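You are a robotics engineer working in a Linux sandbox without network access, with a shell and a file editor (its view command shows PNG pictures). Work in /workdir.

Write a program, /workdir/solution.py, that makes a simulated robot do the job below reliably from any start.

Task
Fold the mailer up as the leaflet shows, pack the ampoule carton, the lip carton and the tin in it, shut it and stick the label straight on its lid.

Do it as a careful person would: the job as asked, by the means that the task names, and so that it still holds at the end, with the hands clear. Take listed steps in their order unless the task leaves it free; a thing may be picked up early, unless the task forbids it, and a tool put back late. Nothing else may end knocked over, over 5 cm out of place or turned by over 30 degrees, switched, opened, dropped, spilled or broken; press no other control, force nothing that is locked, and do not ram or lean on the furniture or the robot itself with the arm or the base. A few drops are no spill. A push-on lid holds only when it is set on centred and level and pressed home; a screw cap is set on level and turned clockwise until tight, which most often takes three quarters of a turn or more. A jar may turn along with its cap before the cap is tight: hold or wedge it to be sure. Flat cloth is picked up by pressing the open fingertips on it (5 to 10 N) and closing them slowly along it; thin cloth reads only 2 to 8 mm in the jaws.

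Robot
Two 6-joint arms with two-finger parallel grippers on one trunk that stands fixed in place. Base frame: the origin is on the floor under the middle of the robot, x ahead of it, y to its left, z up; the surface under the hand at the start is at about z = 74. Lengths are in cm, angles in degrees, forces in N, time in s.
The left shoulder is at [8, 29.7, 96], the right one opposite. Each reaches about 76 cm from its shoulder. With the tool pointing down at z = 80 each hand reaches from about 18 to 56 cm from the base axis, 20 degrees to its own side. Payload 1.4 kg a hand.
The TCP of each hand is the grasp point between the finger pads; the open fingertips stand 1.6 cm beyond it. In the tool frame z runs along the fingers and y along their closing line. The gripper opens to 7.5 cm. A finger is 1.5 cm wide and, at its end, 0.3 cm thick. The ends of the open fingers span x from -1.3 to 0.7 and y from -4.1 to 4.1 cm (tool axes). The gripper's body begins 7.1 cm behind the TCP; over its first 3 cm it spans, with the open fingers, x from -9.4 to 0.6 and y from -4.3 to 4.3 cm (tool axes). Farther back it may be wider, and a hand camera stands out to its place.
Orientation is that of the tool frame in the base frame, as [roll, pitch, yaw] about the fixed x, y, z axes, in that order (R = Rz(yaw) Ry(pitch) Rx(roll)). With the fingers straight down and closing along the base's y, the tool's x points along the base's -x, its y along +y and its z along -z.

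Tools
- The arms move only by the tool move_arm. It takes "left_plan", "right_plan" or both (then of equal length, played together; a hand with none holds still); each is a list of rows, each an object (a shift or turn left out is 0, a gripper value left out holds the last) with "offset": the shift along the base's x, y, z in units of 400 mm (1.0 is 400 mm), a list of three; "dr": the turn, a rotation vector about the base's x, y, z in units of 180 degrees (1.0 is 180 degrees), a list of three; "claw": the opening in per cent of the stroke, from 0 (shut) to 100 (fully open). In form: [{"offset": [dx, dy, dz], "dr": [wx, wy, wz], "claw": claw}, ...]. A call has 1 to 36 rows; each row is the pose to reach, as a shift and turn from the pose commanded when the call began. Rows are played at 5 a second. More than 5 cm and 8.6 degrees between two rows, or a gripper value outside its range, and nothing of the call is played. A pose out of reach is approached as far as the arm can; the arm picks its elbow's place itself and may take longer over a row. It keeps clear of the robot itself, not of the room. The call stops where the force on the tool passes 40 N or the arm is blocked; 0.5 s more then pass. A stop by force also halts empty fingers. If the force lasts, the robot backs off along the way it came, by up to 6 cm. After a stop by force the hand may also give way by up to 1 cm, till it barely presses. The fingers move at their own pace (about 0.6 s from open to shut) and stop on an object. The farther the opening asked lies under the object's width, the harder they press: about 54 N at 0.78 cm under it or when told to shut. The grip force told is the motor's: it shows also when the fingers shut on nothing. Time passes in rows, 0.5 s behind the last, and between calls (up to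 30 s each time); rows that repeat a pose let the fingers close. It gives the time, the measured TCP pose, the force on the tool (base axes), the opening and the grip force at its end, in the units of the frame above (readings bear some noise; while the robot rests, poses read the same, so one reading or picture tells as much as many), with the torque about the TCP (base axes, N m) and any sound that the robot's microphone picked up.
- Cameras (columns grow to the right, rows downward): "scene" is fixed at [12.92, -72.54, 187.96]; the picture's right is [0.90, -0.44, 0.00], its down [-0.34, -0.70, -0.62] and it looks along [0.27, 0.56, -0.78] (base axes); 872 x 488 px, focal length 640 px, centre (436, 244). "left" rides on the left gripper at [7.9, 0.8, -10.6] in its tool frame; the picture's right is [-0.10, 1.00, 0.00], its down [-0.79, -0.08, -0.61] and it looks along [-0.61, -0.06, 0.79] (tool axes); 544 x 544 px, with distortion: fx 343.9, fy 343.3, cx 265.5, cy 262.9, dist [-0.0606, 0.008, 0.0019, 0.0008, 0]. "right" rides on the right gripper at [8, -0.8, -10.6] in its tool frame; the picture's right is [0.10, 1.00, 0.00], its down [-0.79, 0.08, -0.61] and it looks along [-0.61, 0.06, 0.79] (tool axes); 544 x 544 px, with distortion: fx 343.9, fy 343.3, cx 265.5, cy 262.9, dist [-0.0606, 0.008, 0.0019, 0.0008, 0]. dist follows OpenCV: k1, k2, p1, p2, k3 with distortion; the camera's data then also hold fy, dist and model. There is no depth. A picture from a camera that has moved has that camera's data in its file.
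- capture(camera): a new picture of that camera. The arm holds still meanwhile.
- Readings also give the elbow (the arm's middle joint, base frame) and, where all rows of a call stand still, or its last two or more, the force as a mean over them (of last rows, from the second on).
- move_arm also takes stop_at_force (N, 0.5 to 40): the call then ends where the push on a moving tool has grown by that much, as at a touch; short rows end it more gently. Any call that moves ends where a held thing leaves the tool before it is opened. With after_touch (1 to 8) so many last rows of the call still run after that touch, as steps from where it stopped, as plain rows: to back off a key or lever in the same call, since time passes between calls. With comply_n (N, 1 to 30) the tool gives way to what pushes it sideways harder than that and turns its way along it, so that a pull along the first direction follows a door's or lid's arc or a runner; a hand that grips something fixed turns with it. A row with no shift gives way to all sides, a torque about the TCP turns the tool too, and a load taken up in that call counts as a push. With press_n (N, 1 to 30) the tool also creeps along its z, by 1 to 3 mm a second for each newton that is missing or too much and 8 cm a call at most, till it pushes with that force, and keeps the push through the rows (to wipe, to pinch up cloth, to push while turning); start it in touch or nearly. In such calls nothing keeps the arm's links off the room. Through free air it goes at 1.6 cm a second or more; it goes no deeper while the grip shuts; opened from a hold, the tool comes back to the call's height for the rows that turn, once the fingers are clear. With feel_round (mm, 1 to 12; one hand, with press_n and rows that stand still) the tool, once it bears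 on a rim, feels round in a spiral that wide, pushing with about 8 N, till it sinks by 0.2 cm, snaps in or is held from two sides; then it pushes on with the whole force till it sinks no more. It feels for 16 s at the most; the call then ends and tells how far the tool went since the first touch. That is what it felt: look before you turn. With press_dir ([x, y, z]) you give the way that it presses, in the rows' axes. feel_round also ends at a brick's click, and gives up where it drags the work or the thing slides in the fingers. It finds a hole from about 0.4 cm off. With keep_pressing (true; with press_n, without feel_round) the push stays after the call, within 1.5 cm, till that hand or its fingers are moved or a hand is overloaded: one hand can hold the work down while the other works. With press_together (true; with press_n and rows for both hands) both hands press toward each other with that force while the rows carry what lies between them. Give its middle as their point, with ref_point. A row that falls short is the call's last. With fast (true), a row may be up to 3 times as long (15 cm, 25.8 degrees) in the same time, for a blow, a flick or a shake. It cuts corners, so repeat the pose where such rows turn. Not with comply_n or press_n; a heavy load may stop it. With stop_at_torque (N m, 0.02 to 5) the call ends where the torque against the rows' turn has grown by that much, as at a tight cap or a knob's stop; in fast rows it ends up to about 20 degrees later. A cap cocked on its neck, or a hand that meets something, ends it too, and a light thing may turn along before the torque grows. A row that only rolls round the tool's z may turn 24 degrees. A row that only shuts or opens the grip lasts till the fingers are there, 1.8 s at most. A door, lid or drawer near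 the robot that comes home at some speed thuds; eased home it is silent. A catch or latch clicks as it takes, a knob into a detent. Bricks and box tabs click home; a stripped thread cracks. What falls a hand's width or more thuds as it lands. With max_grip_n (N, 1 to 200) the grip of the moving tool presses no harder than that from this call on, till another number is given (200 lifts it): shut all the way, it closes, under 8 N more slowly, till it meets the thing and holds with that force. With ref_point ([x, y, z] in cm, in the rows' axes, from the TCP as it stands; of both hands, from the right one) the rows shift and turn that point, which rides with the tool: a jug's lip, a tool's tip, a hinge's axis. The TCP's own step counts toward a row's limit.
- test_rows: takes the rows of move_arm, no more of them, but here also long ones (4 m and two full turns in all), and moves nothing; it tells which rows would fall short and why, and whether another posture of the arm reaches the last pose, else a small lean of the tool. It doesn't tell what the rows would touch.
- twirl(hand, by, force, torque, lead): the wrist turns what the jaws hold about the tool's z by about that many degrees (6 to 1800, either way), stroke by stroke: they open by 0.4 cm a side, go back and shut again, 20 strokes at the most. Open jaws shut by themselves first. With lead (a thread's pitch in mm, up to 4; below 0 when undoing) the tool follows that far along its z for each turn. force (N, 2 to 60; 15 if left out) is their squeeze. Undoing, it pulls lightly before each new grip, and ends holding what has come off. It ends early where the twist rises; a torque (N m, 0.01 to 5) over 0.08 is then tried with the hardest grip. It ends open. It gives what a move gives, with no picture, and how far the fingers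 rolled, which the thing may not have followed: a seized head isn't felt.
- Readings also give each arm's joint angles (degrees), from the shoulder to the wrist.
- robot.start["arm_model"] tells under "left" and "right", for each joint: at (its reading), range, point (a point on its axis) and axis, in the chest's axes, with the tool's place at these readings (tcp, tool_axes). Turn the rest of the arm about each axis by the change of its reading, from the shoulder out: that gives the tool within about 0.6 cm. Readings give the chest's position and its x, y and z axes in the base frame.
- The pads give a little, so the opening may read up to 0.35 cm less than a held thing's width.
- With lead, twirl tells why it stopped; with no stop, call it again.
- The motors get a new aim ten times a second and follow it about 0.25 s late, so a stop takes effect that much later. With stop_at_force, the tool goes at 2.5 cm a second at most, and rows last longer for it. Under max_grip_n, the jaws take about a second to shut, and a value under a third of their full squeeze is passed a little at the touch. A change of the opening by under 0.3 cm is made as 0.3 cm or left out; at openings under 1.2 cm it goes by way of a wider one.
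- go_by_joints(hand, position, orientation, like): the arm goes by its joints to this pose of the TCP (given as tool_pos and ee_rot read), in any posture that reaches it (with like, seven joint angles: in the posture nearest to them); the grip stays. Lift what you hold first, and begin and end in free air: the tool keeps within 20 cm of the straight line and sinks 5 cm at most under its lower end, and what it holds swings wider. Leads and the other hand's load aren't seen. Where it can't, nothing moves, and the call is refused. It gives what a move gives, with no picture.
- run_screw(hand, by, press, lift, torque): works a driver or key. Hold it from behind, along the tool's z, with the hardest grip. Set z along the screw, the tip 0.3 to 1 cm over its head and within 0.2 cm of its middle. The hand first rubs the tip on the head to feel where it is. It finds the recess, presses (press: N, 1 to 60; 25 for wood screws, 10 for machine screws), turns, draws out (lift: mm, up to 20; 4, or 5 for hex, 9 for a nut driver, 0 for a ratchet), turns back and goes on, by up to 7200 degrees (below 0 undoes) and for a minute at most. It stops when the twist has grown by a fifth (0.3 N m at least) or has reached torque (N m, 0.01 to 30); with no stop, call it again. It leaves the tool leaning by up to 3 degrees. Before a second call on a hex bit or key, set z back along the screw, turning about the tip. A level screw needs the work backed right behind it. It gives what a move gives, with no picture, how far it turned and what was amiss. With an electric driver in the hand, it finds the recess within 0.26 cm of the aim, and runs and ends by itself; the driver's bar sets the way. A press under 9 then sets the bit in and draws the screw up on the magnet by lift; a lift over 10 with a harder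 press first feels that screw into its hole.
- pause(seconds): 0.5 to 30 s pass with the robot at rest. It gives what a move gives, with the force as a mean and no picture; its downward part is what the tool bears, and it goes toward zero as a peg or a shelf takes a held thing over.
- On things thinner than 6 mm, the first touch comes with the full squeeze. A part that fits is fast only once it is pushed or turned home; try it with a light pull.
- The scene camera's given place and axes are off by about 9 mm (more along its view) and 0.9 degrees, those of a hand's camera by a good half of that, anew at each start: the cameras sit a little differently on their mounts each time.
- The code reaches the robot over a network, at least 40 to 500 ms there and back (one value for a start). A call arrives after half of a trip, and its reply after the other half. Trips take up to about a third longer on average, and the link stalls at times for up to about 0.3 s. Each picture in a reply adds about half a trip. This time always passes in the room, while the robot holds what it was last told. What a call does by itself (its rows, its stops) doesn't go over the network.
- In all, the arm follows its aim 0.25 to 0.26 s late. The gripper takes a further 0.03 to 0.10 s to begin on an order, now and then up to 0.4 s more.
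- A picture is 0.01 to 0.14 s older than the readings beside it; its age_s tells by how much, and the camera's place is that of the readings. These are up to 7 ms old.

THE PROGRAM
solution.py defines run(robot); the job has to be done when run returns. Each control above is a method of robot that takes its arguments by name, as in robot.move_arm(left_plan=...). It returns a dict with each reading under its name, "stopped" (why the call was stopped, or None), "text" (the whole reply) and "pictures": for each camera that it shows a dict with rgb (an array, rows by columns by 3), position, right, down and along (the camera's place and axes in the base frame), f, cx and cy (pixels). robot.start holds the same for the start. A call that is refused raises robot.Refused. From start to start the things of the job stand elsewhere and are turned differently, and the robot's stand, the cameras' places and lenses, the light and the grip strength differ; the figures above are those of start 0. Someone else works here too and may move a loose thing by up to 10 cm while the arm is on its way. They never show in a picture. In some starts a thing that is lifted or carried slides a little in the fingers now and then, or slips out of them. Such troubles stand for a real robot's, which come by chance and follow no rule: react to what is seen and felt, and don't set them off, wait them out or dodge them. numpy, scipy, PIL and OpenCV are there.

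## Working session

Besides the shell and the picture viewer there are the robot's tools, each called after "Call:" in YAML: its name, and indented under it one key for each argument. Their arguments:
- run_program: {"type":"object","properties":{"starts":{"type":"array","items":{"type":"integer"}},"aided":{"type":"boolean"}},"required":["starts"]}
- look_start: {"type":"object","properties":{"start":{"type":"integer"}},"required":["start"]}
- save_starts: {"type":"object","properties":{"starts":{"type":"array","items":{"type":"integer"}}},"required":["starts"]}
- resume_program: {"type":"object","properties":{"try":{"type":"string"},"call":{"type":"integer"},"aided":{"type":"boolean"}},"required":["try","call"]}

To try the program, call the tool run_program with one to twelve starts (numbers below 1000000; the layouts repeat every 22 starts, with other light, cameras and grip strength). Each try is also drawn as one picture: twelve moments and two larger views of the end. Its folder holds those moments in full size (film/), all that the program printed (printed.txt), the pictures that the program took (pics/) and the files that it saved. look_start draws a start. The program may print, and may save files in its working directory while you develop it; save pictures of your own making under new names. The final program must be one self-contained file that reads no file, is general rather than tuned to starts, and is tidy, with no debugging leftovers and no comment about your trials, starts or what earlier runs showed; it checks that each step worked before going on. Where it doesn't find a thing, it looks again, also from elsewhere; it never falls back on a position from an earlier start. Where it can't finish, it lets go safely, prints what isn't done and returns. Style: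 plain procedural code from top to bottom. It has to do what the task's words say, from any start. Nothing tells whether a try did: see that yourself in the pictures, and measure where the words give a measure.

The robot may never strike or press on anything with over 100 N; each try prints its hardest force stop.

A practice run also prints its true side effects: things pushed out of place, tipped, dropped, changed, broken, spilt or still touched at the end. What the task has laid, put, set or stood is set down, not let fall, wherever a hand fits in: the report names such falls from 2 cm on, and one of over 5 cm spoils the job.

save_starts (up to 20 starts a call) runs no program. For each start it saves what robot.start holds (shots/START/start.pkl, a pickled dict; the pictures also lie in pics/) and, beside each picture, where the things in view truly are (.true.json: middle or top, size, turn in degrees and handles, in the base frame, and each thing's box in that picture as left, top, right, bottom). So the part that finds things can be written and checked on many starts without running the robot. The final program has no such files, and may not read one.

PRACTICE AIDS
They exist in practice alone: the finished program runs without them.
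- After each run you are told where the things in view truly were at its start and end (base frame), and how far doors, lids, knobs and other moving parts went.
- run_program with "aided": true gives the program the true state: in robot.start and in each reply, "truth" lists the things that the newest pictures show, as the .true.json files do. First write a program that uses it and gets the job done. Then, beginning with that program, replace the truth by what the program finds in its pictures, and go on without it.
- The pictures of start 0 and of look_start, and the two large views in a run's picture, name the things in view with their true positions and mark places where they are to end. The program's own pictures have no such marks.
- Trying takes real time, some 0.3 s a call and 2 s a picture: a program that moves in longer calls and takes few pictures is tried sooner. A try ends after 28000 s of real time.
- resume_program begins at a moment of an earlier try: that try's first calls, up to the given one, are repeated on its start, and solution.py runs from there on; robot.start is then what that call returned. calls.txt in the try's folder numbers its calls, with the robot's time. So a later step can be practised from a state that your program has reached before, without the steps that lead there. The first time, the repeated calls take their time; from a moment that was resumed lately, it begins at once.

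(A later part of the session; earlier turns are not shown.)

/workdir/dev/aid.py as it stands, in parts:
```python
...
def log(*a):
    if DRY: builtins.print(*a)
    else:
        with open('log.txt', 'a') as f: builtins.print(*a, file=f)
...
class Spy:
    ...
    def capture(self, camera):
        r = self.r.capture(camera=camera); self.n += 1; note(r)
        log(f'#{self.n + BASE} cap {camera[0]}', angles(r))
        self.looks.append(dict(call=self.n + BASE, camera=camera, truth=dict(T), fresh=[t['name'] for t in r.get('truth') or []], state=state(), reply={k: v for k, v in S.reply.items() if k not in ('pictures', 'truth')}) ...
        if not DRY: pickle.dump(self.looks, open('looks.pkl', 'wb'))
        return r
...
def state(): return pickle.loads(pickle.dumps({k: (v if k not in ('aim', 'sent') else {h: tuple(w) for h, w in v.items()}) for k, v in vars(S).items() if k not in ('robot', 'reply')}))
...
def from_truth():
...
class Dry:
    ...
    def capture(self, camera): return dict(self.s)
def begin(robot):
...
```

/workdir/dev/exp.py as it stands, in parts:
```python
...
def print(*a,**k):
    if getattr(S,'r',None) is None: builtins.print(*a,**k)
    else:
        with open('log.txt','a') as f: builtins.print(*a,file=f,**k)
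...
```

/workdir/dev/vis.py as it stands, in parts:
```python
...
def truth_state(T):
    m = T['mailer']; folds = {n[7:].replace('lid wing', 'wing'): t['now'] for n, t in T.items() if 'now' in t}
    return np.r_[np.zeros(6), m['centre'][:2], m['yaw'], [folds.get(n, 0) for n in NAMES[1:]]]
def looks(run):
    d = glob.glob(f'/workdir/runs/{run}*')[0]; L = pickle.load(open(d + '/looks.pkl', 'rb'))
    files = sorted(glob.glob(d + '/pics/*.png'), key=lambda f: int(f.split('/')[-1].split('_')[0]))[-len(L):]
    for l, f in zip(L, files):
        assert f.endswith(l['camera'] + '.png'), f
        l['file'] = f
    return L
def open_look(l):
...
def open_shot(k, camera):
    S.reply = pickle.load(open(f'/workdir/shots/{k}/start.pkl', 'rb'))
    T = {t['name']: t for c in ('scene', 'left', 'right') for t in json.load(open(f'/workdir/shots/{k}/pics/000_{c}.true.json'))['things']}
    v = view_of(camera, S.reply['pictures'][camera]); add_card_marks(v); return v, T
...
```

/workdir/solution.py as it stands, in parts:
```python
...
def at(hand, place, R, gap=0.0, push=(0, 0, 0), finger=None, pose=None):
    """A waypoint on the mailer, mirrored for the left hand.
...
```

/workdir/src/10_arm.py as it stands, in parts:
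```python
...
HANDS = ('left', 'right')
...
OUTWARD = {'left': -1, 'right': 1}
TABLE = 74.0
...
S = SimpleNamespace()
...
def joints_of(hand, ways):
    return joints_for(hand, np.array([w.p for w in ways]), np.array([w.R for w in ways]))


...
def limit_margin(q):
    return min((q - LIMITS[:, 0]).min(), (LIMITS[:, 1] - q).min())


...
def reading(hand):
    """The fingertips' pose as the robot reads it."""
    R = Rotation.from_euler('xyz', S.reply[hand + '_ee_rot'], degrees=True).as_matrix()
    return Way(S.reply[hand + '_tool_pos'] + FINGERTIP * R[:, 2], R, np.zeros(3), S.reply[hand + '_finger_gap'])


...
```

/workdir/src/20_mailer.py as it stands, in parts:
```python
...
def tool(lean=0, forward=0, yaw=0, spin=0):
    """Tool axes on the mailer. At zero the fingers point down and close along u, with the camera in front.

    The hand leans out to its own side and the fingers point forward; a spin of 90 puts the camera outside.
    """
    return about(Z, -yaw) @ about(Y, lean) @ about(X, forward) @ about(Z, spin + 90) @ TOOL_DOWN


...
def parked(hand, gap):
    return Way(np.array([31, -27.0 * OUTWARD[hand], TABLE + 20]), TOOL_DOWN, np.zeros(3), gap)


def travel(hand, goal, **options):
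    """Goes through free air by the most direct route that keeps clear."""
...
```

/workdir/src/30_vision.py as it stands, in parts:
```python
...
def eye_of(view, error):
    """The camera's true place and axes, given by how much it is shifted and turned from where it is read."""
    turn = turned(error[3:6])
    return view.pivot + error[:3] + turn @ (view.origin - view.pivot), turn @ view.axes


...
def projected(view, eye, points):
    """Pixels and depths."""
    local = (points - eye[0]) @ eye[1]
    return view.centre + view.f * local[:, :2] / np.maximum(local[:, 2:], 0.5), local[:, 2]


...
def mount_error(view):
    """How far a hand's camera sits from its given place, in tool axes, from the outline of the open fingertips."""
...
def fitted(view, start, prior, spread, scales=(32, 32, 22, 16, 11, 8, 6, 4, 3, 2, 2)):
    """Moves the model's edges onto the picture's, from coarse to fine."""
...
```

View /workdir/v/a.png

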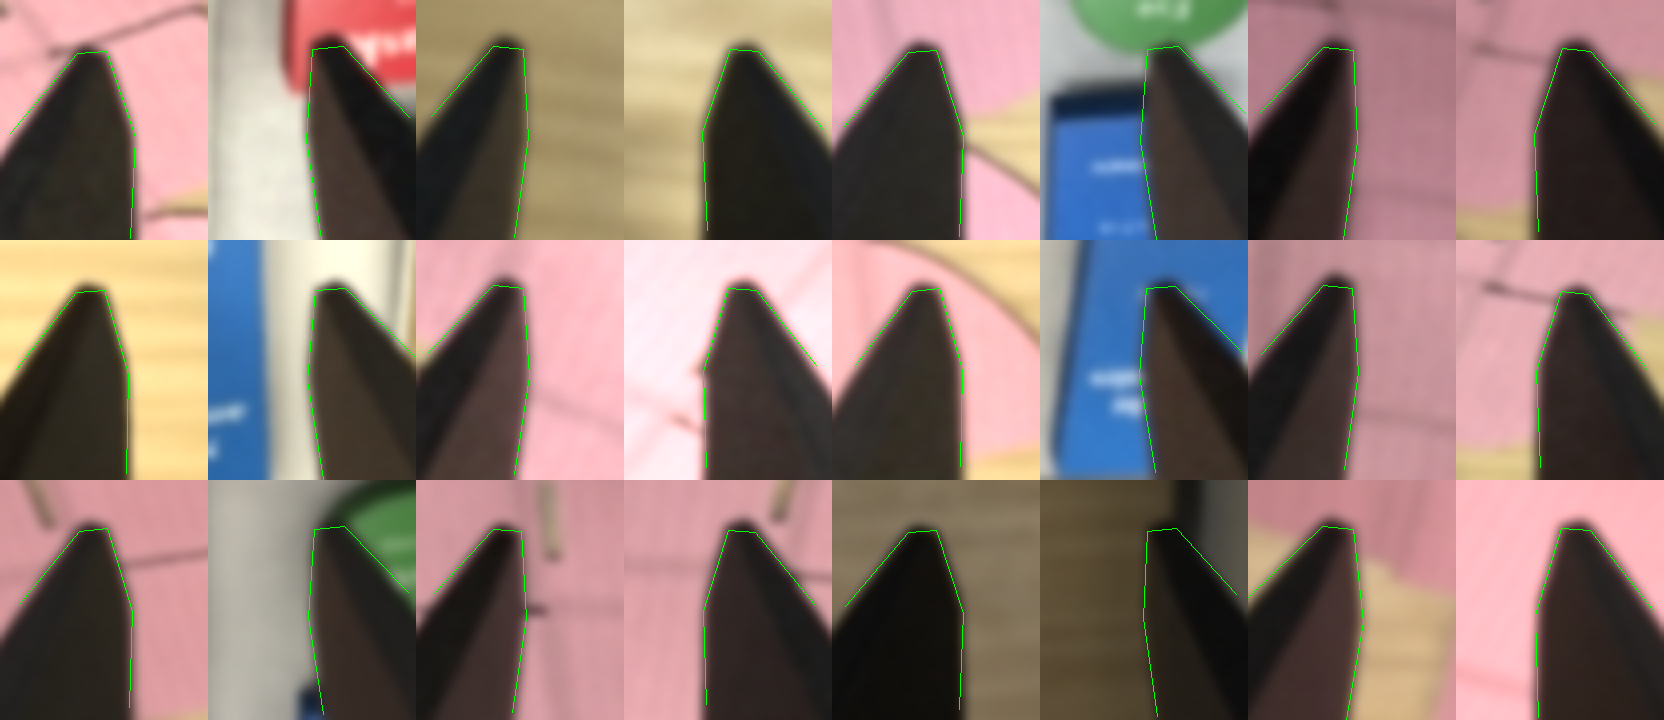

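```bash
cd /workdir && cat > v/f4.py <<'E'
exec(open('/workdir/dev/vis.py').read())
for run in ('062','053'):
  L=looks(run)
  for FINGER_END in (np.array([(-1.2, 0, -0.95), (-0.6, 0, 0), (0.5, 0, 0), (0.5, 0.3, 0), (0.5, 0.62, -1.3)]),np.array([(-1.2, 0.04, -0.95), (-0.6, 0.04, 0), (0.55, 0.04, 0), (0.55, 0.29, 0), (0.55, 0.59, -1.3)])):
    for c in HANDS:
        v,T=open_shot(1,c); m=mount_error(v); print(c,7.5,m,m@reading(c).R.T@v.axes)
        for l in L:
            if l['camera']==c and l['state']['aim'][c][3]>2:
                v=open_look(l); m=mount_error(v)
                if m is not None: print('   ',round(reading(c).gap,2),m,m@reading(c).R.T@v.axes)
E
python3 v/f4.py
```

```text
left 7.5 [0.35 0.36 0.75] [ 0.32 -0.76  0.36]
    4.6 [0.3  0.34 0.74] [ 0.31 -0.72  0.38]
    4.6 [0.44 0.35 0.57] [ 0.31 -0.72  0.16]
right 7.5 [-0.36  0.07  0.5 ] [ 0.04 -0.02  0.62]
    6 [-0.37  0.09  0.49] [ 0.05 -0.    0.62]
    6 [-0.39  0.09  0.51] [ 0.05 -0.    0.64]
    4.6 [-0.29  0.08  0.35] [0.05 0.02 0.46]
    4 [-0.29  0.08  0.35] [0.05 0.02 0.46]
    4 [-0.41  0.09  0.54] [ 0.05 -0.    0.68]
    4 [-0.37  0.08  0.49] [0.04 0.   0.62]
left 7.5 [0.4  0.35 0.69] [ 0.31 -0.77  0.28]
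    4.6 [0.42 0.35 0.63] [ 0.31 -0.74  0.22]
    4.6 [0.55 0.38 0.45] [ 0.32 -0.74 -0.  ]
right 7.5 [-0.28  0.08  0.41] [ 0.05 -0.02  0.5 ]
    6 [-0.29  0.08  0.38] [0.05 0.   0.48]
    6 [-0.3   0.08  0.4 ] [ 0.05 -0.    0.5 ]
    4.6 [-0.21  0.07  0.24] [0.05 0.02 0.32]
    4 [-0.19  0.07  0.25] [ 0.05 -0.    0.32]
    4 [-0.28  0.08  0.41] [ 0.05 -0.02  0.5 ]
    4 [-0.27  0.08  0.39] [ 0.05 -0.02  0.48]
left 7.5 [0.35 0.36 0.75] [ 0.32 -0.76  0.36]
    7.0 [0.35 0.36 0.75] [ 0.32 -0.76  0.36]
    6.4 [0.53 0.37 0.49] [ 0.32 -0.74  0.04]
    5.4 [0.43 0.35 0.58] [ 0.31 -0.72  0.18]
    7.4 [0.59 0.38 0.33] [ 0.32 -0.7  -0.12]
    6.4 [0.4  0.36 0.62] [ 0.32 -0.72  0.22]
right 7.5 [-0.36  0.07  0.5 ] [ 0.04 -0.02  0.62]
left 7.5 [0.4  0.35 0.69] [ 0.31 -0.77  0.28]
    7.0 [0.4  0.35 0.69] [ 0.31 -0.77  0.28]
    6.4 [0.59 0.38 0.41] [ 0.32 -0.74 -0.06]
    5.4 [0.5  0.36 0.52] [ 0.31 -0.74  0.08]
    7.4 [0.67 0.39 0.27] [ 0.32 -0.72 -0.22]
    6.4 [0.47 0.37 0.56] [ 0.32 -0.74  0.14]
right 7.5 [-0.28  0.08  0.41] [ 0.05 -0.02  0.5 ]
```

```bash
cd /workdir && cat > v/f5.py <<'E'
exec(open('/workdir/dev/vis.py').read())
ims=[]
for k in range(22):
    v,T=open_shot(k,'scene'); s=truth_state(T); f=fitted(v,s,s,np.r_[[1]*3,[1.5]*3,0.05,0.05,0.4,[0.1]*(len(s)-9)])
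    xs,ys=np.arange(100,10,-.5),np.arange(65,-65,-.5); G=np.array([(x,y,TABLE) for x in xs for y in ys])
    px=projected(v,eye_of(v,f.state),G)[0].reshape(len(xs),len(ys),2).astype(np.float32)
    im=np.clip(cv2.remap(v.rgb,px,None,cv2.INTER_LINEAR)[...,::-1],0,255).astype(np.uint8).copy()
    for x in (20,40,60,80): cv2.line(im,(0,(100-x)*2),(12,(100-x)*2),(0,255,255)); cv2.line(im,(125,(100-x)*2),(135,(100-x)*2),(0,255,255))
    cv2.putText(im,str(k),(16,16),0,0.55,(0,255,0),2); ims.append(im)
ims+=[im*0]*2
cv2.imwrite('v/a.png',np.vstack([np.hstack(ims[k:k+6]) for k in range(0,24,6)]))
E
python3 v/f5.py
```

```text
(no output)
```

View /workdir/v/a.png

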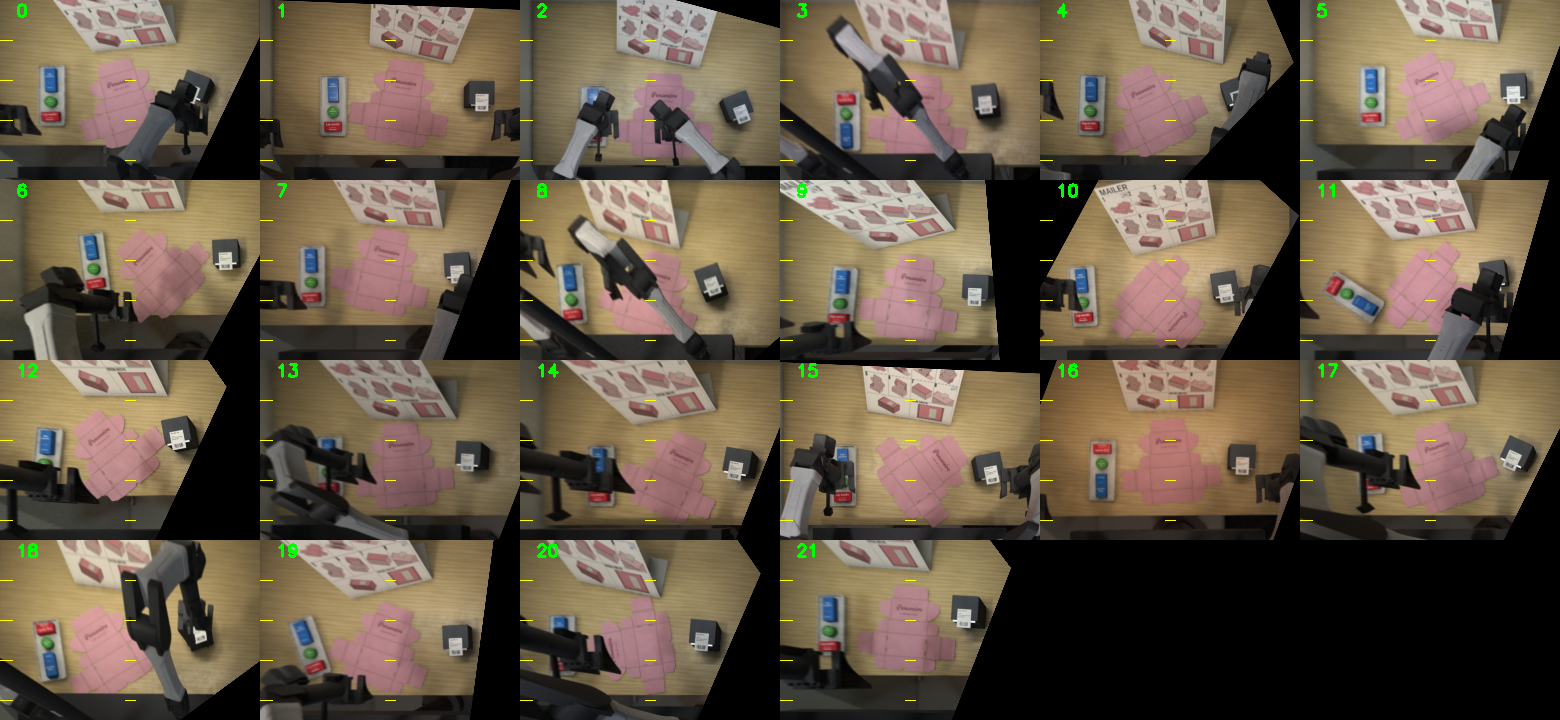

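```bash
cd /workdir && cat > dev/p4.py <<'E'
def run(robot):
    global VERBOSE
    VERBOSE = 0
    begin(robot); from_truth(); S.mailer = np.array([S.mailer[0], S.mailer[1], -90])
    P = [((8, -2, 14), (0, 0, 0, 0)), ((5, -12, 9), (0, 11, 0, 90)), ((5, -8, 12), (35, 10, 0, 90)), ((5, -8, 12), (10, 0, 0, 90)), ((20, 0, 12), (0, 8, 0, 0)),
         ((20, 0, 12), (45, 10, 0, 0)), ((12, 0, 16), (60, 25, 0, 0)), ((10, 0, 10), (0, 28, 0, 0)), ((10, 8, 10), (0, 0, 0, 0)), ((10, 3, 14), (0, 50, 0, 0)),
         ((3, 0, 9), (25, 10, -30, 0)), ((3, 0, 9), (25, 10, 30, 0)), ((5, 4, 18), (55, 0, 0, 90)), ((8, -2, 14), (0, 0, 0, 0))]
    for h in HANDS:
        for p, a in P:
            w = at(h, p, tool(*a), 7.5)
            if limit_margin(joints_of(h, [w])) < 2: continue
            try: travel(h, w, settle=2)
            except Failed as e: log(e); continue
            S.robot.capture(camera=h)
        travel(h, parked(h, 7.5)._replace(p=np.array([28, -40 * OUTWARD[h], 100])))
E
dev/mk dev/p4.py -d 9 8 19
```

```text
--- start 9
  TRAVEL left run room -2.5 margin 8 cloud 16.4 ball 43 row 4/7 at [-26.  -2.   2.] table 22.6 beam 11.5 arm -1.5
  TRAVEL left run room -3.4 margin 18 cloud 16.8 ball 43 row 12/27 at [-26.  -6.   2.] table 16.9 beam -0.9 arm -2.4
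  TRAVEL left run room -3.4 margin 29 cloud 15.0 ball 35 row 8/9 at [-26.  -6.   2.] table 15.4 beam -0.9 arm -2.4
  TRAVEL left run room -4.2 margin 29 cloud 15.0 ball 35 row 0/8 at [-26.  -6.   2.] table 15.4 beam 2.7 arm -3.2
  TRAVEL left run room -4.2 margin 35 cloud 10.0 ball 43 row 22/23 at [-26.  -0.   2.] table 20.6 beam 3.7 arm -3.2
  TRAVEL left run room 0.1 margin 22 cloud 9.6 ball 43 row 11/17 at [-26.  -5.   2.] table 15.3 beam 1.8 arm 1.1
  TRAVEL left run room 0.1 margin 25 cloud 11.9 ball 43 row 2/10 at [-26.  -0.   2.] table 15.3 beam 1.8 arm 1.1
  TRAVEL left run room 0.4 margin 31 cloud 14.4 ball 43 row 6/15 at [-26.   3.   2.] table 13.6 beam 2.0 arm 1.4
  TRAVEL left run room 0.4 margin 40 cloud 15.5 ball 44 row 7/15 at [-26.  -0.   2.] table 15.4 beam 4.5 arm 1.4
  TRAVEL left run room -2.5 margin 25 cloud 15.0 ball 35 row 0/21 at [-26.   4.   2.] table 16.3 beam 11.5 arm -1.5
  TRAVEL left run room -2.5 margin 4 cloud 16.1 ball 43 row 4/16 at [-26.  -2.   2.] table 22.6 beam 11.5 arm -1.5
  TRAVEL right run room -0.9 margin 18 cloud 19.2 ball 36 row 9/23 at [31.  8.  8.] table 16.9 beam -0.9 arm 20.1
  TRAVEL right run room -0.9 margin 34 cloud 21.6 ball 35 row 10/11 at [34.  5.  8.] table 15.4 beam -0.9 arm 20.1
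dry ok 109.0 s 58 calls 28 looks
--- start 8
  TRAVEL left run room -2.3 margin 16 cloud 15.9 ball 43 row 4/10 at [-30.   2.   2.] table 22.6 beam 12.5 arm -1.3
  TRAVEL left run room -3.2 margin 18 cloud 18.3 ball 43 row 12/28 at [-29.  -7.   2.] table 16.9 beam -0.6 arm -2.2
  TRAVEL left run room -3.1 margin 32 cloud 16.5 ball 35 row 15/16 at [-29.  -7.   2.] table 15.4 beam -0.1 arm -2.1
  TRAVEL left run room -4.8 margin 32 cloud 16.2 ball 35 row 1/8 at [-29.  -7.   2.] table 15.4 beam 4.4 arm -3.8
  TRAVEL left run room -4.8 margin 30 cloud 11.4 ball 43 row 25/26 at [-30.  -1.   2.] table 20.6 beam 0.2 arm -3.8
  TRAVEL left run room -0.3 margin 25 cloud 12.2 ball 43 row 10/17 at [-29.  -7.   2.] table 15.3 beam 3.4 arm 0.7
  TRAVEL left run room -0.3 margin 23 cloud 14.5 ball 43 row 2/10 at [-30.  -1.   2.] table 15.3 beam 3.4 arm 0.7
  TRAVEL left run room 0.8 margin 33 cloud 17.4 ball 43 row 4/15 at [-30.   2.   2.] table 13.6 beam 4.0 arm 1.8
  TRAVEL left run room 0.6 margin 29 cloud 17.6 ball 46 row 12/17 at [-29.  -7.   2.] table 15.4 beam 5.2 arm 1.6
  TRAVEL left run room 0.6 margin 29 cloud 16.7 ball 35 row 23/25 at [-30.   1.   2.] table 15.4 beam 5.2 arm 1.6
  TRAVEL left run room -2.3 margin 24 cloud 16.8 ball 35 row 0/21 at [-30.   4.   2.] table 16.3 beam 12.5 arm -1.3
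  TRAVEL left run room -2.3 margin 4 cloud 17.4 ball 43 row 7/16 at [-30.  -1.   2.] table 22.6 beam 12.5 arm -1.3
  TRAVEL right run room -0.1 margin 22 cloud 19.0 ball 36 row 0/21 at [29.  4.  8.] table 16.9 beam -0.1 arm 20.1
  TRAVEL right run room -0.1 margin 37 cloud 17.3 ball 35 row 10/11 at [30.  3.  8.] table 15.4 beam -0.1 arm 21.0
dry ok 111.2 s 58 calls 28 looks
--- start 19
  TRAVEL left run room -3.4 margin 25 cloud 15.6 ball 43 row 10/23 at [-26.  -7.   2.] table 16.9 beam 3.9 arm -2.4
  TRAVEL left run room -3.4 margin 26 cloud 14.9 ball 35 row 10/11 at [-26.  -7.   2.] table 15.4 beam 2.0 arm -2.4
  TRAVEL left run room -0.6 margin 36 cloud 14.9 ball 35 row 0/8 at [-26.  -7.   2.] table 15.4 beam 8.3 arm 0.4
  TRAVEL left run room -0.6 margin 36 cloud 10.0 ball 43 row 18/19 at [-26.   0.   2.] table 20.6 beam 9.6 arm 0.4
dry ok 100.0 s 56 calls 27 looks
```

Call:
run_program:
  starts: [9,8,19]
  aided: true

```text
start 9: the program ran to its end; ended at 110 s after 56 calls; force stops 0; side effects: none; picture: runs/063_start9/film.png
truly, at the start (base frame, cm): mailer middle [32.8, 0.9, 74.1], turned -99.0 degrees; ampoule carton middle [49.1, 32.3, 75.2], turned -93.0 degrees; mailer inside top [33.2, 0.8, 74.3], turned -99.0 degrees; lip carton middle [31.2, 33.9, 75.2], turned -93.0 degrees; tin middle [38.4, 33.3, 75.2], turned -95.0 degrees; label middle [42.1, -36.4, 81.5], turned -92.0 degrees; mailer front wall middle [23.9, 2.2, 74.1], turned to 0.0 degrees (shut 90.0, open 0.0); mailer right front ear middle [22.1, -10.1, 74.1], turned to -0.0 degrees (shut 90.0, open 0.0); mailer right outer wall middle [30.7, -12.7, 74.1], turned to -0.0 degrees (shut 90.0, open 0.0); mailer left inner wall middle [36.0, 21.8, 74.1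], turned to 0.0 degrees (shut 90.0, open 0.0); mailer left wall top middle [35.5, 18.1, 74.1], turned to 0.0 degrees (shut 90.0, open 0.0); mailer left outer wall middle [34.9, 14.4, 74.1], turned to -0.0 degrees (shut 90.0, open 0.0); mailer left front ear middle [25.9, 14.6, 74.1], turned to -0.0 degrees (shut 90.0, open 0.0); mailer back wall middle [41.7, -0.5, 74.1], turned to -0.0 degrees (shut 90.0, open 0.0); mailer right wall top middle [30.1, -16.4, 74.1], turned to 0.0 degrees (shut 90.0, open 0.0); mailer right back ear middle [39.7, -12.9, 74.1], turned to 0.0 degrees (shut 90.0, open 0.0)
truly, at the end (base frame, cm): mailer middle [32.8, 0.9, 74.1], turned -99.0 degrees; ampoule carton middle [49.1, 32.3, 75.2], turned -93.0 degrees; lip carton middle [31.2, 33.9, 75.2], turned -93.0 degrees; tin middle [38.4, 33.3, 75.2], turned -95.0 degrees; label middle [42.1, -36.4, 81.5], turned -92.0 degrees; label feeder middle [46.4, -36.6, 77.7], turned -92.0 degrees; goods tray middle [41.6, 33.0, 74.6], turned -95.0 degrees; mailer left inner wall middle [36.0, 21.8, 74.1], turned to 0.0 degrees (shut 90.0, open 0.0); mailer left wall top middle [35.5, 18.1, 74.1], turned to 0.0 degrees (shut 90.0, open 0.0); mailer right inner wall middle [29.5, -20.1, 74.1], turned to 0.0 degrees (shut 90.0, open 0.0); mailer left front ear middle [25.9, 14.6, 74.1], turned to -0.0 degrees (shut 90.0, open 0.0); mailer left outer wall middle [34.9, 14.4, 74.1], turned to -0.0 degrees (shut 90.0, open 0.0); mailer right wall top middle [30.1, -16.4, 74.1], turned to 0.0 degrees (shut 90.0, open 0.0); mailer right outer wall middle [30.7, -12.7, 74.1], turned to -0.0 degrees (shut 90.0, open 0.0); mailer right back ear middle [39.7, -12.9, 74.1], turned to 0.0 degrees (shut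 90.0, open 0.0); mailer left back ear middle [43.5, 11.8, 74.1], turned to 0.0 degrees (shut 90.0, open 0.0)
truly, parts that move: mailer front wall turns from 90 (shut) to 0 (open) degrees: 0 at the start, 0 to 0 on the way, 0 at the end; mailer right front ear turns from 90 (shut) to 0 (open) degrees: -0 at the start, -0 to -0 on the way, -0 at the end; mailer right outer wall turns from 90 (shut) to 0 (open) degrees: -0 at the start, -0 to -0 on the way, -0 at the end; mailer left inner wall turns from 90 (shut) to 0 (open) degrees: 0 at the start, 0 to 0 on the way, 0 at the end; mailer left wall top turns from 90 (shut) to 0 (open) degrees: 0 at the start, 0 to 0 on the way, 0 at the end; mailer left outer wall turns from 90 (shut) to 0 (open) degrees: -0 at the start, -0 to -0 on the way, -0 at the end; mailer left front ear turns from 90 (shut) to 0 (open) degrees: -0 at the start, -0 to -0 on the way, -0 at the end; mailer back wall turns from 90 (shut) to 0 (open) degrees: -0 at the start, -0 to -0 on the way, -0 at the end

start 8: the program ran to its end; ended at 107 s after 54 calls; force stops 0; side effects: none; picture: runs/063_start8/film.png
truly, at the start (base frame, cm): mailer middle [34.8, 1.2, 74.1], turned -107.0 degrees; ampoule carton middle [50.0, 38.9, 75.2], turned -83.0 degrees; mailer inside top [35.2, 1.0, 74.3], turned -107.0 degrees; lip carton middle [32.0, 37.4, 75.2], turned -83.0 degrees; tin middle [39.3, 38.0, 75.2], turned -85.0 degrees; label middle [41.4, -33.4, 81.5], turned -70.0 degrees; mailer front wall middle [26.1, 3.8, 74.1], turned to 0.0 degrees (shut 90.0, open 0.0); mailer right front ear middle [22.6, -8.2, 74.1], turned to -0.0 degrees (shut 90.0, open 0.0); goods tray middle [42.5, 38.3, 74.6], turned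 -85.0 degrees; mailer right outer wall middle [30.8, -12.0, 74.1], turned to -0.0 degrees (shut 90.0, open 0.0); mailer right wall top middle [29.7, -15.6, 74.1], turned to 0.0 degrees (shut 90.0, open 0.0); mailer left inner wall middle [40.9, 21.4, 74.1], turned to 0.0 degrees (shut 90.0, open 0.0); mailer back wall middle [43.5, -1.5, 74.1], turned to -0.0 degrees (shut 90.0, open 0.0); mailer right back ear middle [39.7, -13.4, 74.1], turned to 0.0 degrees (shut 90.0, open 0.0); mailer left wall top middle [39.8, 17.9, 74.1], turned to 0.0 degrees (shut 90.0, open 0.0); mailer right inner wall middle [28.7, -19.1, 74.1], turned to 0.0 degrees (shut 90.0, open 0.0)
truly, at the end (base frame, cm): mailer middle [34.8, 1.2, 74.1], turned -107.0 degrees; ampoule carton middle [50.0, 38.9, 75.2], turned -83.0 degrees; mailer inside top [35.2, 1.0, 74.3], turned -107.0 degrees; lip carton middle [32.0, 37.4, 75.2], turned -83.0 degrees; tin middle [39.3, 38.0, 75.2], turned -85.0 degrees; label middle [41.4, -33.4, 81.5], turned -70.0 degrees; goods tray middle [42.5, 38.3, 74.6], turned -85.0 degrees; label feeder middle [45.5, -31.9, 77.7], turned -70.0 degrees; mailer right inner wall middle [28.7, -19.1, 74.1], turned to 0.0 degrees (shut 90.0, open 0.0); mailer left inner wall middle [40.9, 21.4, 74.1], turned to 0.0 degrees (shut 90.0, open 0.0); mailer left front ear middle [29.9, 15.7, 74.1], turned to -0.0 degrees (shut 90.0, open 0.0); mailer right wall top middle [29.7, -15.6, 74.1], turned to 0.0 degrees (shut 90.0, open 0.0); mailer left wall top middle [39.8, 17.9, 74.1], turned to 0.0 degrees (shut 90.0, open 0.0); mailer left outer wall middle [38.8, 14.3, 74.1], turned to -0.0 degrees (shut 90.0, open 0.0); mailer right outer wall middle [30.8, -12.0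, 74.1], turned to -0.0 degrees (shut 90.0, open 0.0); mailer right back ear middle [39.7, -13.4, 74.1], turned to 0.0 degrees (shut 90.0, open 0.0)
truly, parts that move: mailer front wall turns from 90 (shut) to 0 (open) degrees: 0 at the start, 0 to 0 on the way, 0 at the end; mailer right front ear turns from 90 (shut) to 0 (open) degrees: -0 at the start, -0 to -0 on the way, -0 at the end; mailer right outer wall turns from 90 (shut) to 0 (open) degrees: -0 at the start, -0 to -0 on the way, -0 at the end; mailer right wall top turns from 90 (shut) to 0 (open) degrees: 0 at the start, 0 to 0 on the way, 0 at the end; mailer left inner wall turns from 90 (shut) to 0 (open) degrees: 0 at the start, 0 to 0 on the way, 0 at the end; mailer back wall turns from 90 (shut) to 0 (open) degrees: -0 at the start, -0 to -0 on the way, -0 at the end; mailer right back ear turns from 90 (shut) to 0 (open) degrees: 0 at the start, 0 to 0 on the way, 0 at the end; mailer left wall top turns from 90 (shut) to 0 (open) degrees: 0 at the start, 0 to 0 on the way, 0 at the end

start 19: the program ran to its end; ended at 96 s after 55 calls; force stops 0; side effects: none; picture: runs/063_start19/film.png
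truly, at the start (base frame, cm): mailer middle [38.8, 5.8, 74.1], turned -109.0 degrees; ampoule carton middle [53.5, 42.0, 75.2], turned -68.0 degrees; mailer inside top [39.2, 5.7, 74.3], turned -109.0 degrees; lip carton middle [36.5, 35.9, 75.2], turned -68.0 degrees; tin middle [43.4, 38.4, 75.2], turned -70.0 degrees; label middle [46.3, -35.6, 81.5], turned -87.0 degrees; mailer right front ear middle [26.3, -3.2, 74.1], turned to -0.0 degrees (shut 90.0, open 0.0); mailer right outer wall middle [34.4, -7.2, 74.1], turned to -0.0 degrees (shut 90.0, open 0.0); mailer right wall top middle [33.2, -10.8, 74.1], turned to 0.0 degrees (shut 90.0, open 0.0); mailer right inner wall middle [32.0, -14.2, 74.1], turned to 0.0 degrees (shut 90.0, open 0.0); mailer front wall middle [30.3, 8.7, 74.1], turned to 0.0 degrees (shut 90.0, open 0.0); mailer right back ear middle [43.2, -8.9, 74.1], turned to 0.0 degrees (shut 90.0, open 0.0); mailer back wall middle [47.4, 2.9, 74.1], turned to -0.0 degrees (shut 90.0, open 0.0); mailer left front ear middle [34.4, 20.5, 74.1], turned to -0.0 degrees (shut 90.0, open 0.0); mailer right lid wing middle [52.0, -11.1, 74.1], turned to 0.0 degrees (shut 90.0, open 0.0); mailer left outer wall middle [43.2, 18.8, 74.1], turned to -0.0 degrees (shut 90.0, open 0.0)
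truly, at the end (base frame, cm): mailer middle [38.8, 5.8, 74.1], turned -109.0 degrees; ampoule carton middle [53.5, 42.0, 75.2], turned -68.0 degrees; mailer inside top [39.2, 5.7, 74.3], turned -109.0 degrees; lip carton middle [36.5, 35.9, 75.2], turned -68.0 degrees; tin middle [43.4, 38.4, 75.2], turned -70.0 degrees; label middle [46.3, -35.6, 81.5], turned -87.0 degrees; goods tray middle [46.4, 39.5, 74.6], turned -70.0 degrees; label feeder middle [50.6, -35.4, 77.7], turned -87.0 degrees; mailer left front ear middle [34.4, 20.5, 74.1], turned to -0.0 degrees (shut 90.0, open 0.0); mailer left inner wall middle [45.6, 25.8, 74.1], turned to 0.0 degrees (shut 90.0, open 0.0); mailer left wall top middle [44.4, 22.4, 74.1], turned to 0.0 degrees (shut 90.0, open 0.0); mailer left outer wall middle [43.2, 18.8, 74.1], turned to -0.0 degrees (shut 90.0, open 0.0); mailer right inner wall middle [32.0, -14.2, 74.1], turned to 0.0 degrees (shut 90.0, open 0.0); mailer right wall top middle [33.2, -10.8, 74.1], turned to 0.0 degrees (shut 90.0, open 0.0); mailer front wall middle [30.3, 8.7, 74.1], turned to 0.0 degrees (shut 90.0, open 0.0); mailer right outer wall middle [34.4, -7.2, 74.1], turned to -0.0 degrees (shut 90.0, open 0.0)
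truly, parts that move: mailer right front ear turns from 90 (shut) to 0 (open) degrees: -0 at the start, -0 to -0 on the way, -0 at the end; mailer right outer wall turns from 90 (shut) to 0 (open) degrees: -0 at the start, -0 to -0 on the way, -0 at the end; mailer right wall top turns from 90 (shut) to 0 (open) degrees: 0 at the start, 0 to 0 on the way, 0 at the end; mailer right inner wall turns from 90 (shut) to 0 (open) degrees: 0 at the start, 0 to 0 on the way, 0 at the end; mailer front wall turns from 90 (shut) to 0 (open) degrees: 0 at the start, 0 to 0 on the way, 0 at the end; mailer right back ear turns from 90 (shut) to 0 (open) degrees: 0 at the start, 0 to 0 on the way, 0 at the end; mailer back wall turns from 90 (shut) to 0 (open) degrees: -0 at the start, -0 to -0 on the way, -0 at the end; mailer left front ear turns from 90 (shut) to 0 (open) degrees: -0 at the start, -0 to -0 on the way, -0 at the end
```

```bash
cd /workdir && ls runs | tail -3; cat > v/f6.py <<'E'
exec(open('/workdir/dev/vis.py').read())
out={}
for run in ('063','064','065'):
    L=looks(run); k=int(L[0]['file'].split('start')[1].split('/')[0])
    for h in HANDS:
        S.mount[h]=np.zeros(3); S.error[h]=np.zeros(6)
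        ms=[m for m in (mount_error(open_look(l)) for l in L if l['camera']==h) if m is not None]
        S.mount[h]=np.median(ms,0); print(run,k,h,'mount',S.mount[h],np.std(ms,0)); rows=[]
        for l in L:
            if l['camera']!=h: continue
            v=open_look(l); s=truth_state(l['truth']); f=fitted(v,s,s,np.r_[[1]*3,[4]*3,0.02,0.02,0.1,[0.1]*(len(s)-9)])
            r=reading(h); rows.append((np.array(l['reply'][h+'_joint angles']),joints_of(h,[r])[0],f.state[:6],f.doubt[:6],r.R,np.array(l['state']['lead'][h])))
            if k==9: print(f.state[:6],'tool',f.state[3:6]@r.R,'sup %.0f stray %.2f'%(f.support,f.stray),np.round(rows[-1][1]).astype(int))
        out[k,h]=rows
pickle.dump(out,open('v/err.pkl','wb'))
E
python3 v/f6.py
```

```text
063_start19
063_start8
063_start9
063 9 left mount [ 0.31 -0.34 -0.11] [0.02 0.02 0.02]
[ 0.19 -0.37 -0.17  0.32 -3.05  0.9 ] tool [-0.3  -3.05 -0.93] sup 512 stray 0.01 [ 32  19 101  61  90  32]
[-0.33 -0.85 -0.1  -1.65 -2.73  0.8 ] tool [-2.73 -1.46 -1.12] sup 243 stray 0.01 [ 78 -11 138  51 101 -12]
[ 0.   -0.32  0.35 -0.79 -2.32  1.53] tool [-2.77 -0.78 -0.07] sup 339 stray 0.00 [ 45 -46 151  41  74 -37]
[-0.02 -0.58  0.08 -0.53 -2.95  1.17] tool [-3.09 -0.52 -0.71] sup 398 stray 0.02 [ 55 -16 133  56  85 -35]
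[ 0.18 -0.07  0.19  1.3  -2.88  1.  ] tool [-1.43 -2.87 -0.84] sup 294 stray 0.11 [  2 -13 130  55  91   1]
[-0.25  0.23 -0.38  2.23 -1.15 -0.19] tool [-2.04 -0.72  1.29] sup 502 stray 0.17 [-31   5 128  64  48 -33]
[ 0.05 -0.31  0.37 -0.8  -2.86  1.09] tool [ 0.18 -2.89 -1.28] sup 447 stray 0.04 [ 41   6 129  22 107  37]
[ 0.1  -0.24 -0.06  0.67 -3.12  0.99] tool [-0.67 -3.13 -0.94] sup 418 stray 0.01 [26 40 80 60 89 26]
[-0.27 -0.38  0.66 -1.14 -2.69  1.29] tool [-0.25 -2.71 -1.68] sup 260 stray 0.15 [ 46  -3 140   4 122  33]
[ 0.02 -0.13 -0.04  0.74 -2.52  1.15] tool [-1.91 -2.13  0.08] sup 618 stray 0.01 [ 32  27 106  35  65   7]
[ 0.12 -0.08  0.38 -0.24 -2.51  1.39] tool [ 1.39 -2.44 -0.63] sup 464 stray 0.04 [ 37  10 131  12  90  70]
[-0.24 -0.16  0.18  0.97 -1.71  0.71] tool [-1.58  0.97  0.97] sup 426 stray 0.02 [ 20   9 115  30  40 -58]
063 9 right mount [ 0.64 -0.08 -0.08] [0.02 0.04 0.03]
[-0.56  1.51 -0.14  3.66 -4.32 -0.04] tool [-3.68 -4.31  0.11] sup 508 stray 0.02 [38 24 95 61 91 38]
[-1.5   2.03 -0.1   5.09 -2.08 -0.35] tool [ 1.47 -5.12  1.42] sup 465 stray 0.03 [ 66  16 115  45 101 -18]
[-1.08  1.33  1.46  4.18 -3.65  0.37] tool [ 2.24 -4.8  -1.68] sup 358 stray 0.11 [ 45  -6 139  16  74 -30]
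[-1.02  1.86  0.18  4.59 -3.17 -0.42] tool [ 2.63 -4.93 -0.18] sup 439 stray 0.01 [ 52  15 109  49  83 -31]
[-0.24  1.03  0.44  1.69 -5.88 -0.03] tool [-2.4  -5.62  0.15] sup 396 stray 0.06 [ 17  10 115  47  91  24]
[-0.62 -0.13  0.42 -0.68 -6.24 -0.32] tool [-0.58 -4.56 -4.29] sup 503 stray 0.06 [ -8  14 126  34  44   6]
[-1.36  0.    1.25  0.19 -6.01  0.09] tool [-2.65 -2.56 -4.76] sup 368 stray 0.08 [  4  -2 150 -15  40  47]
[-0.76  1.46  0.85  3.72 -4.22 -0.18] tool [-3.68 -3.86  1.79] sup 485 stray 0.04 [ 40   7 126  25 106  42]
[-0.37  1.2   0.11  2.04 -4.83 -0.5 ] tool [-2.63 -4.54  0.42] sup 409 stray 0.03 [25 43 72 65 89 32]
[-0.85  0.82  1.29  4.22 -3.95  1.31] tool [-4.23 -3.5   2.25] sup 285 stray 0.18 [ 44  -3 137   5 120  39]
[-0.65  1.05  0.43  2.68 -4.9  -0.2 ] tool [-0.86 -5.05 -2.25] sup 498 stray 0.03 [ 31  30 101  39  65  12]
[-0.91  0.97  1.32  3.22 -4.2   0.14] tool [-5.16 -1.17 -0.21] sup 514 stray 0.05 [ 37  11 129  12  89  76]
[-0.53  0.72  0.96  2.71 -4.74  0.58] tool [ 1.97 -2.92 -4.21] sup 247 stray 0.07 [ 21  12 110  32  40 -50]
[-0.38  1.34 -0.09  3.34 -4.48 -0.3 ] tool [-3.87 -4.04  0.19] sup 608 stray 0.02 [35 23 94 63 89 42]Traceback (most recent call last):
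  File "/workdir/v/f6.py", line 4, in <module>
    L=looks(run); k=int(L[0]['file'].split('start')[1].split('/')[0])
  File "<string>", line 14, in looks
IndexError: list index out of range
```

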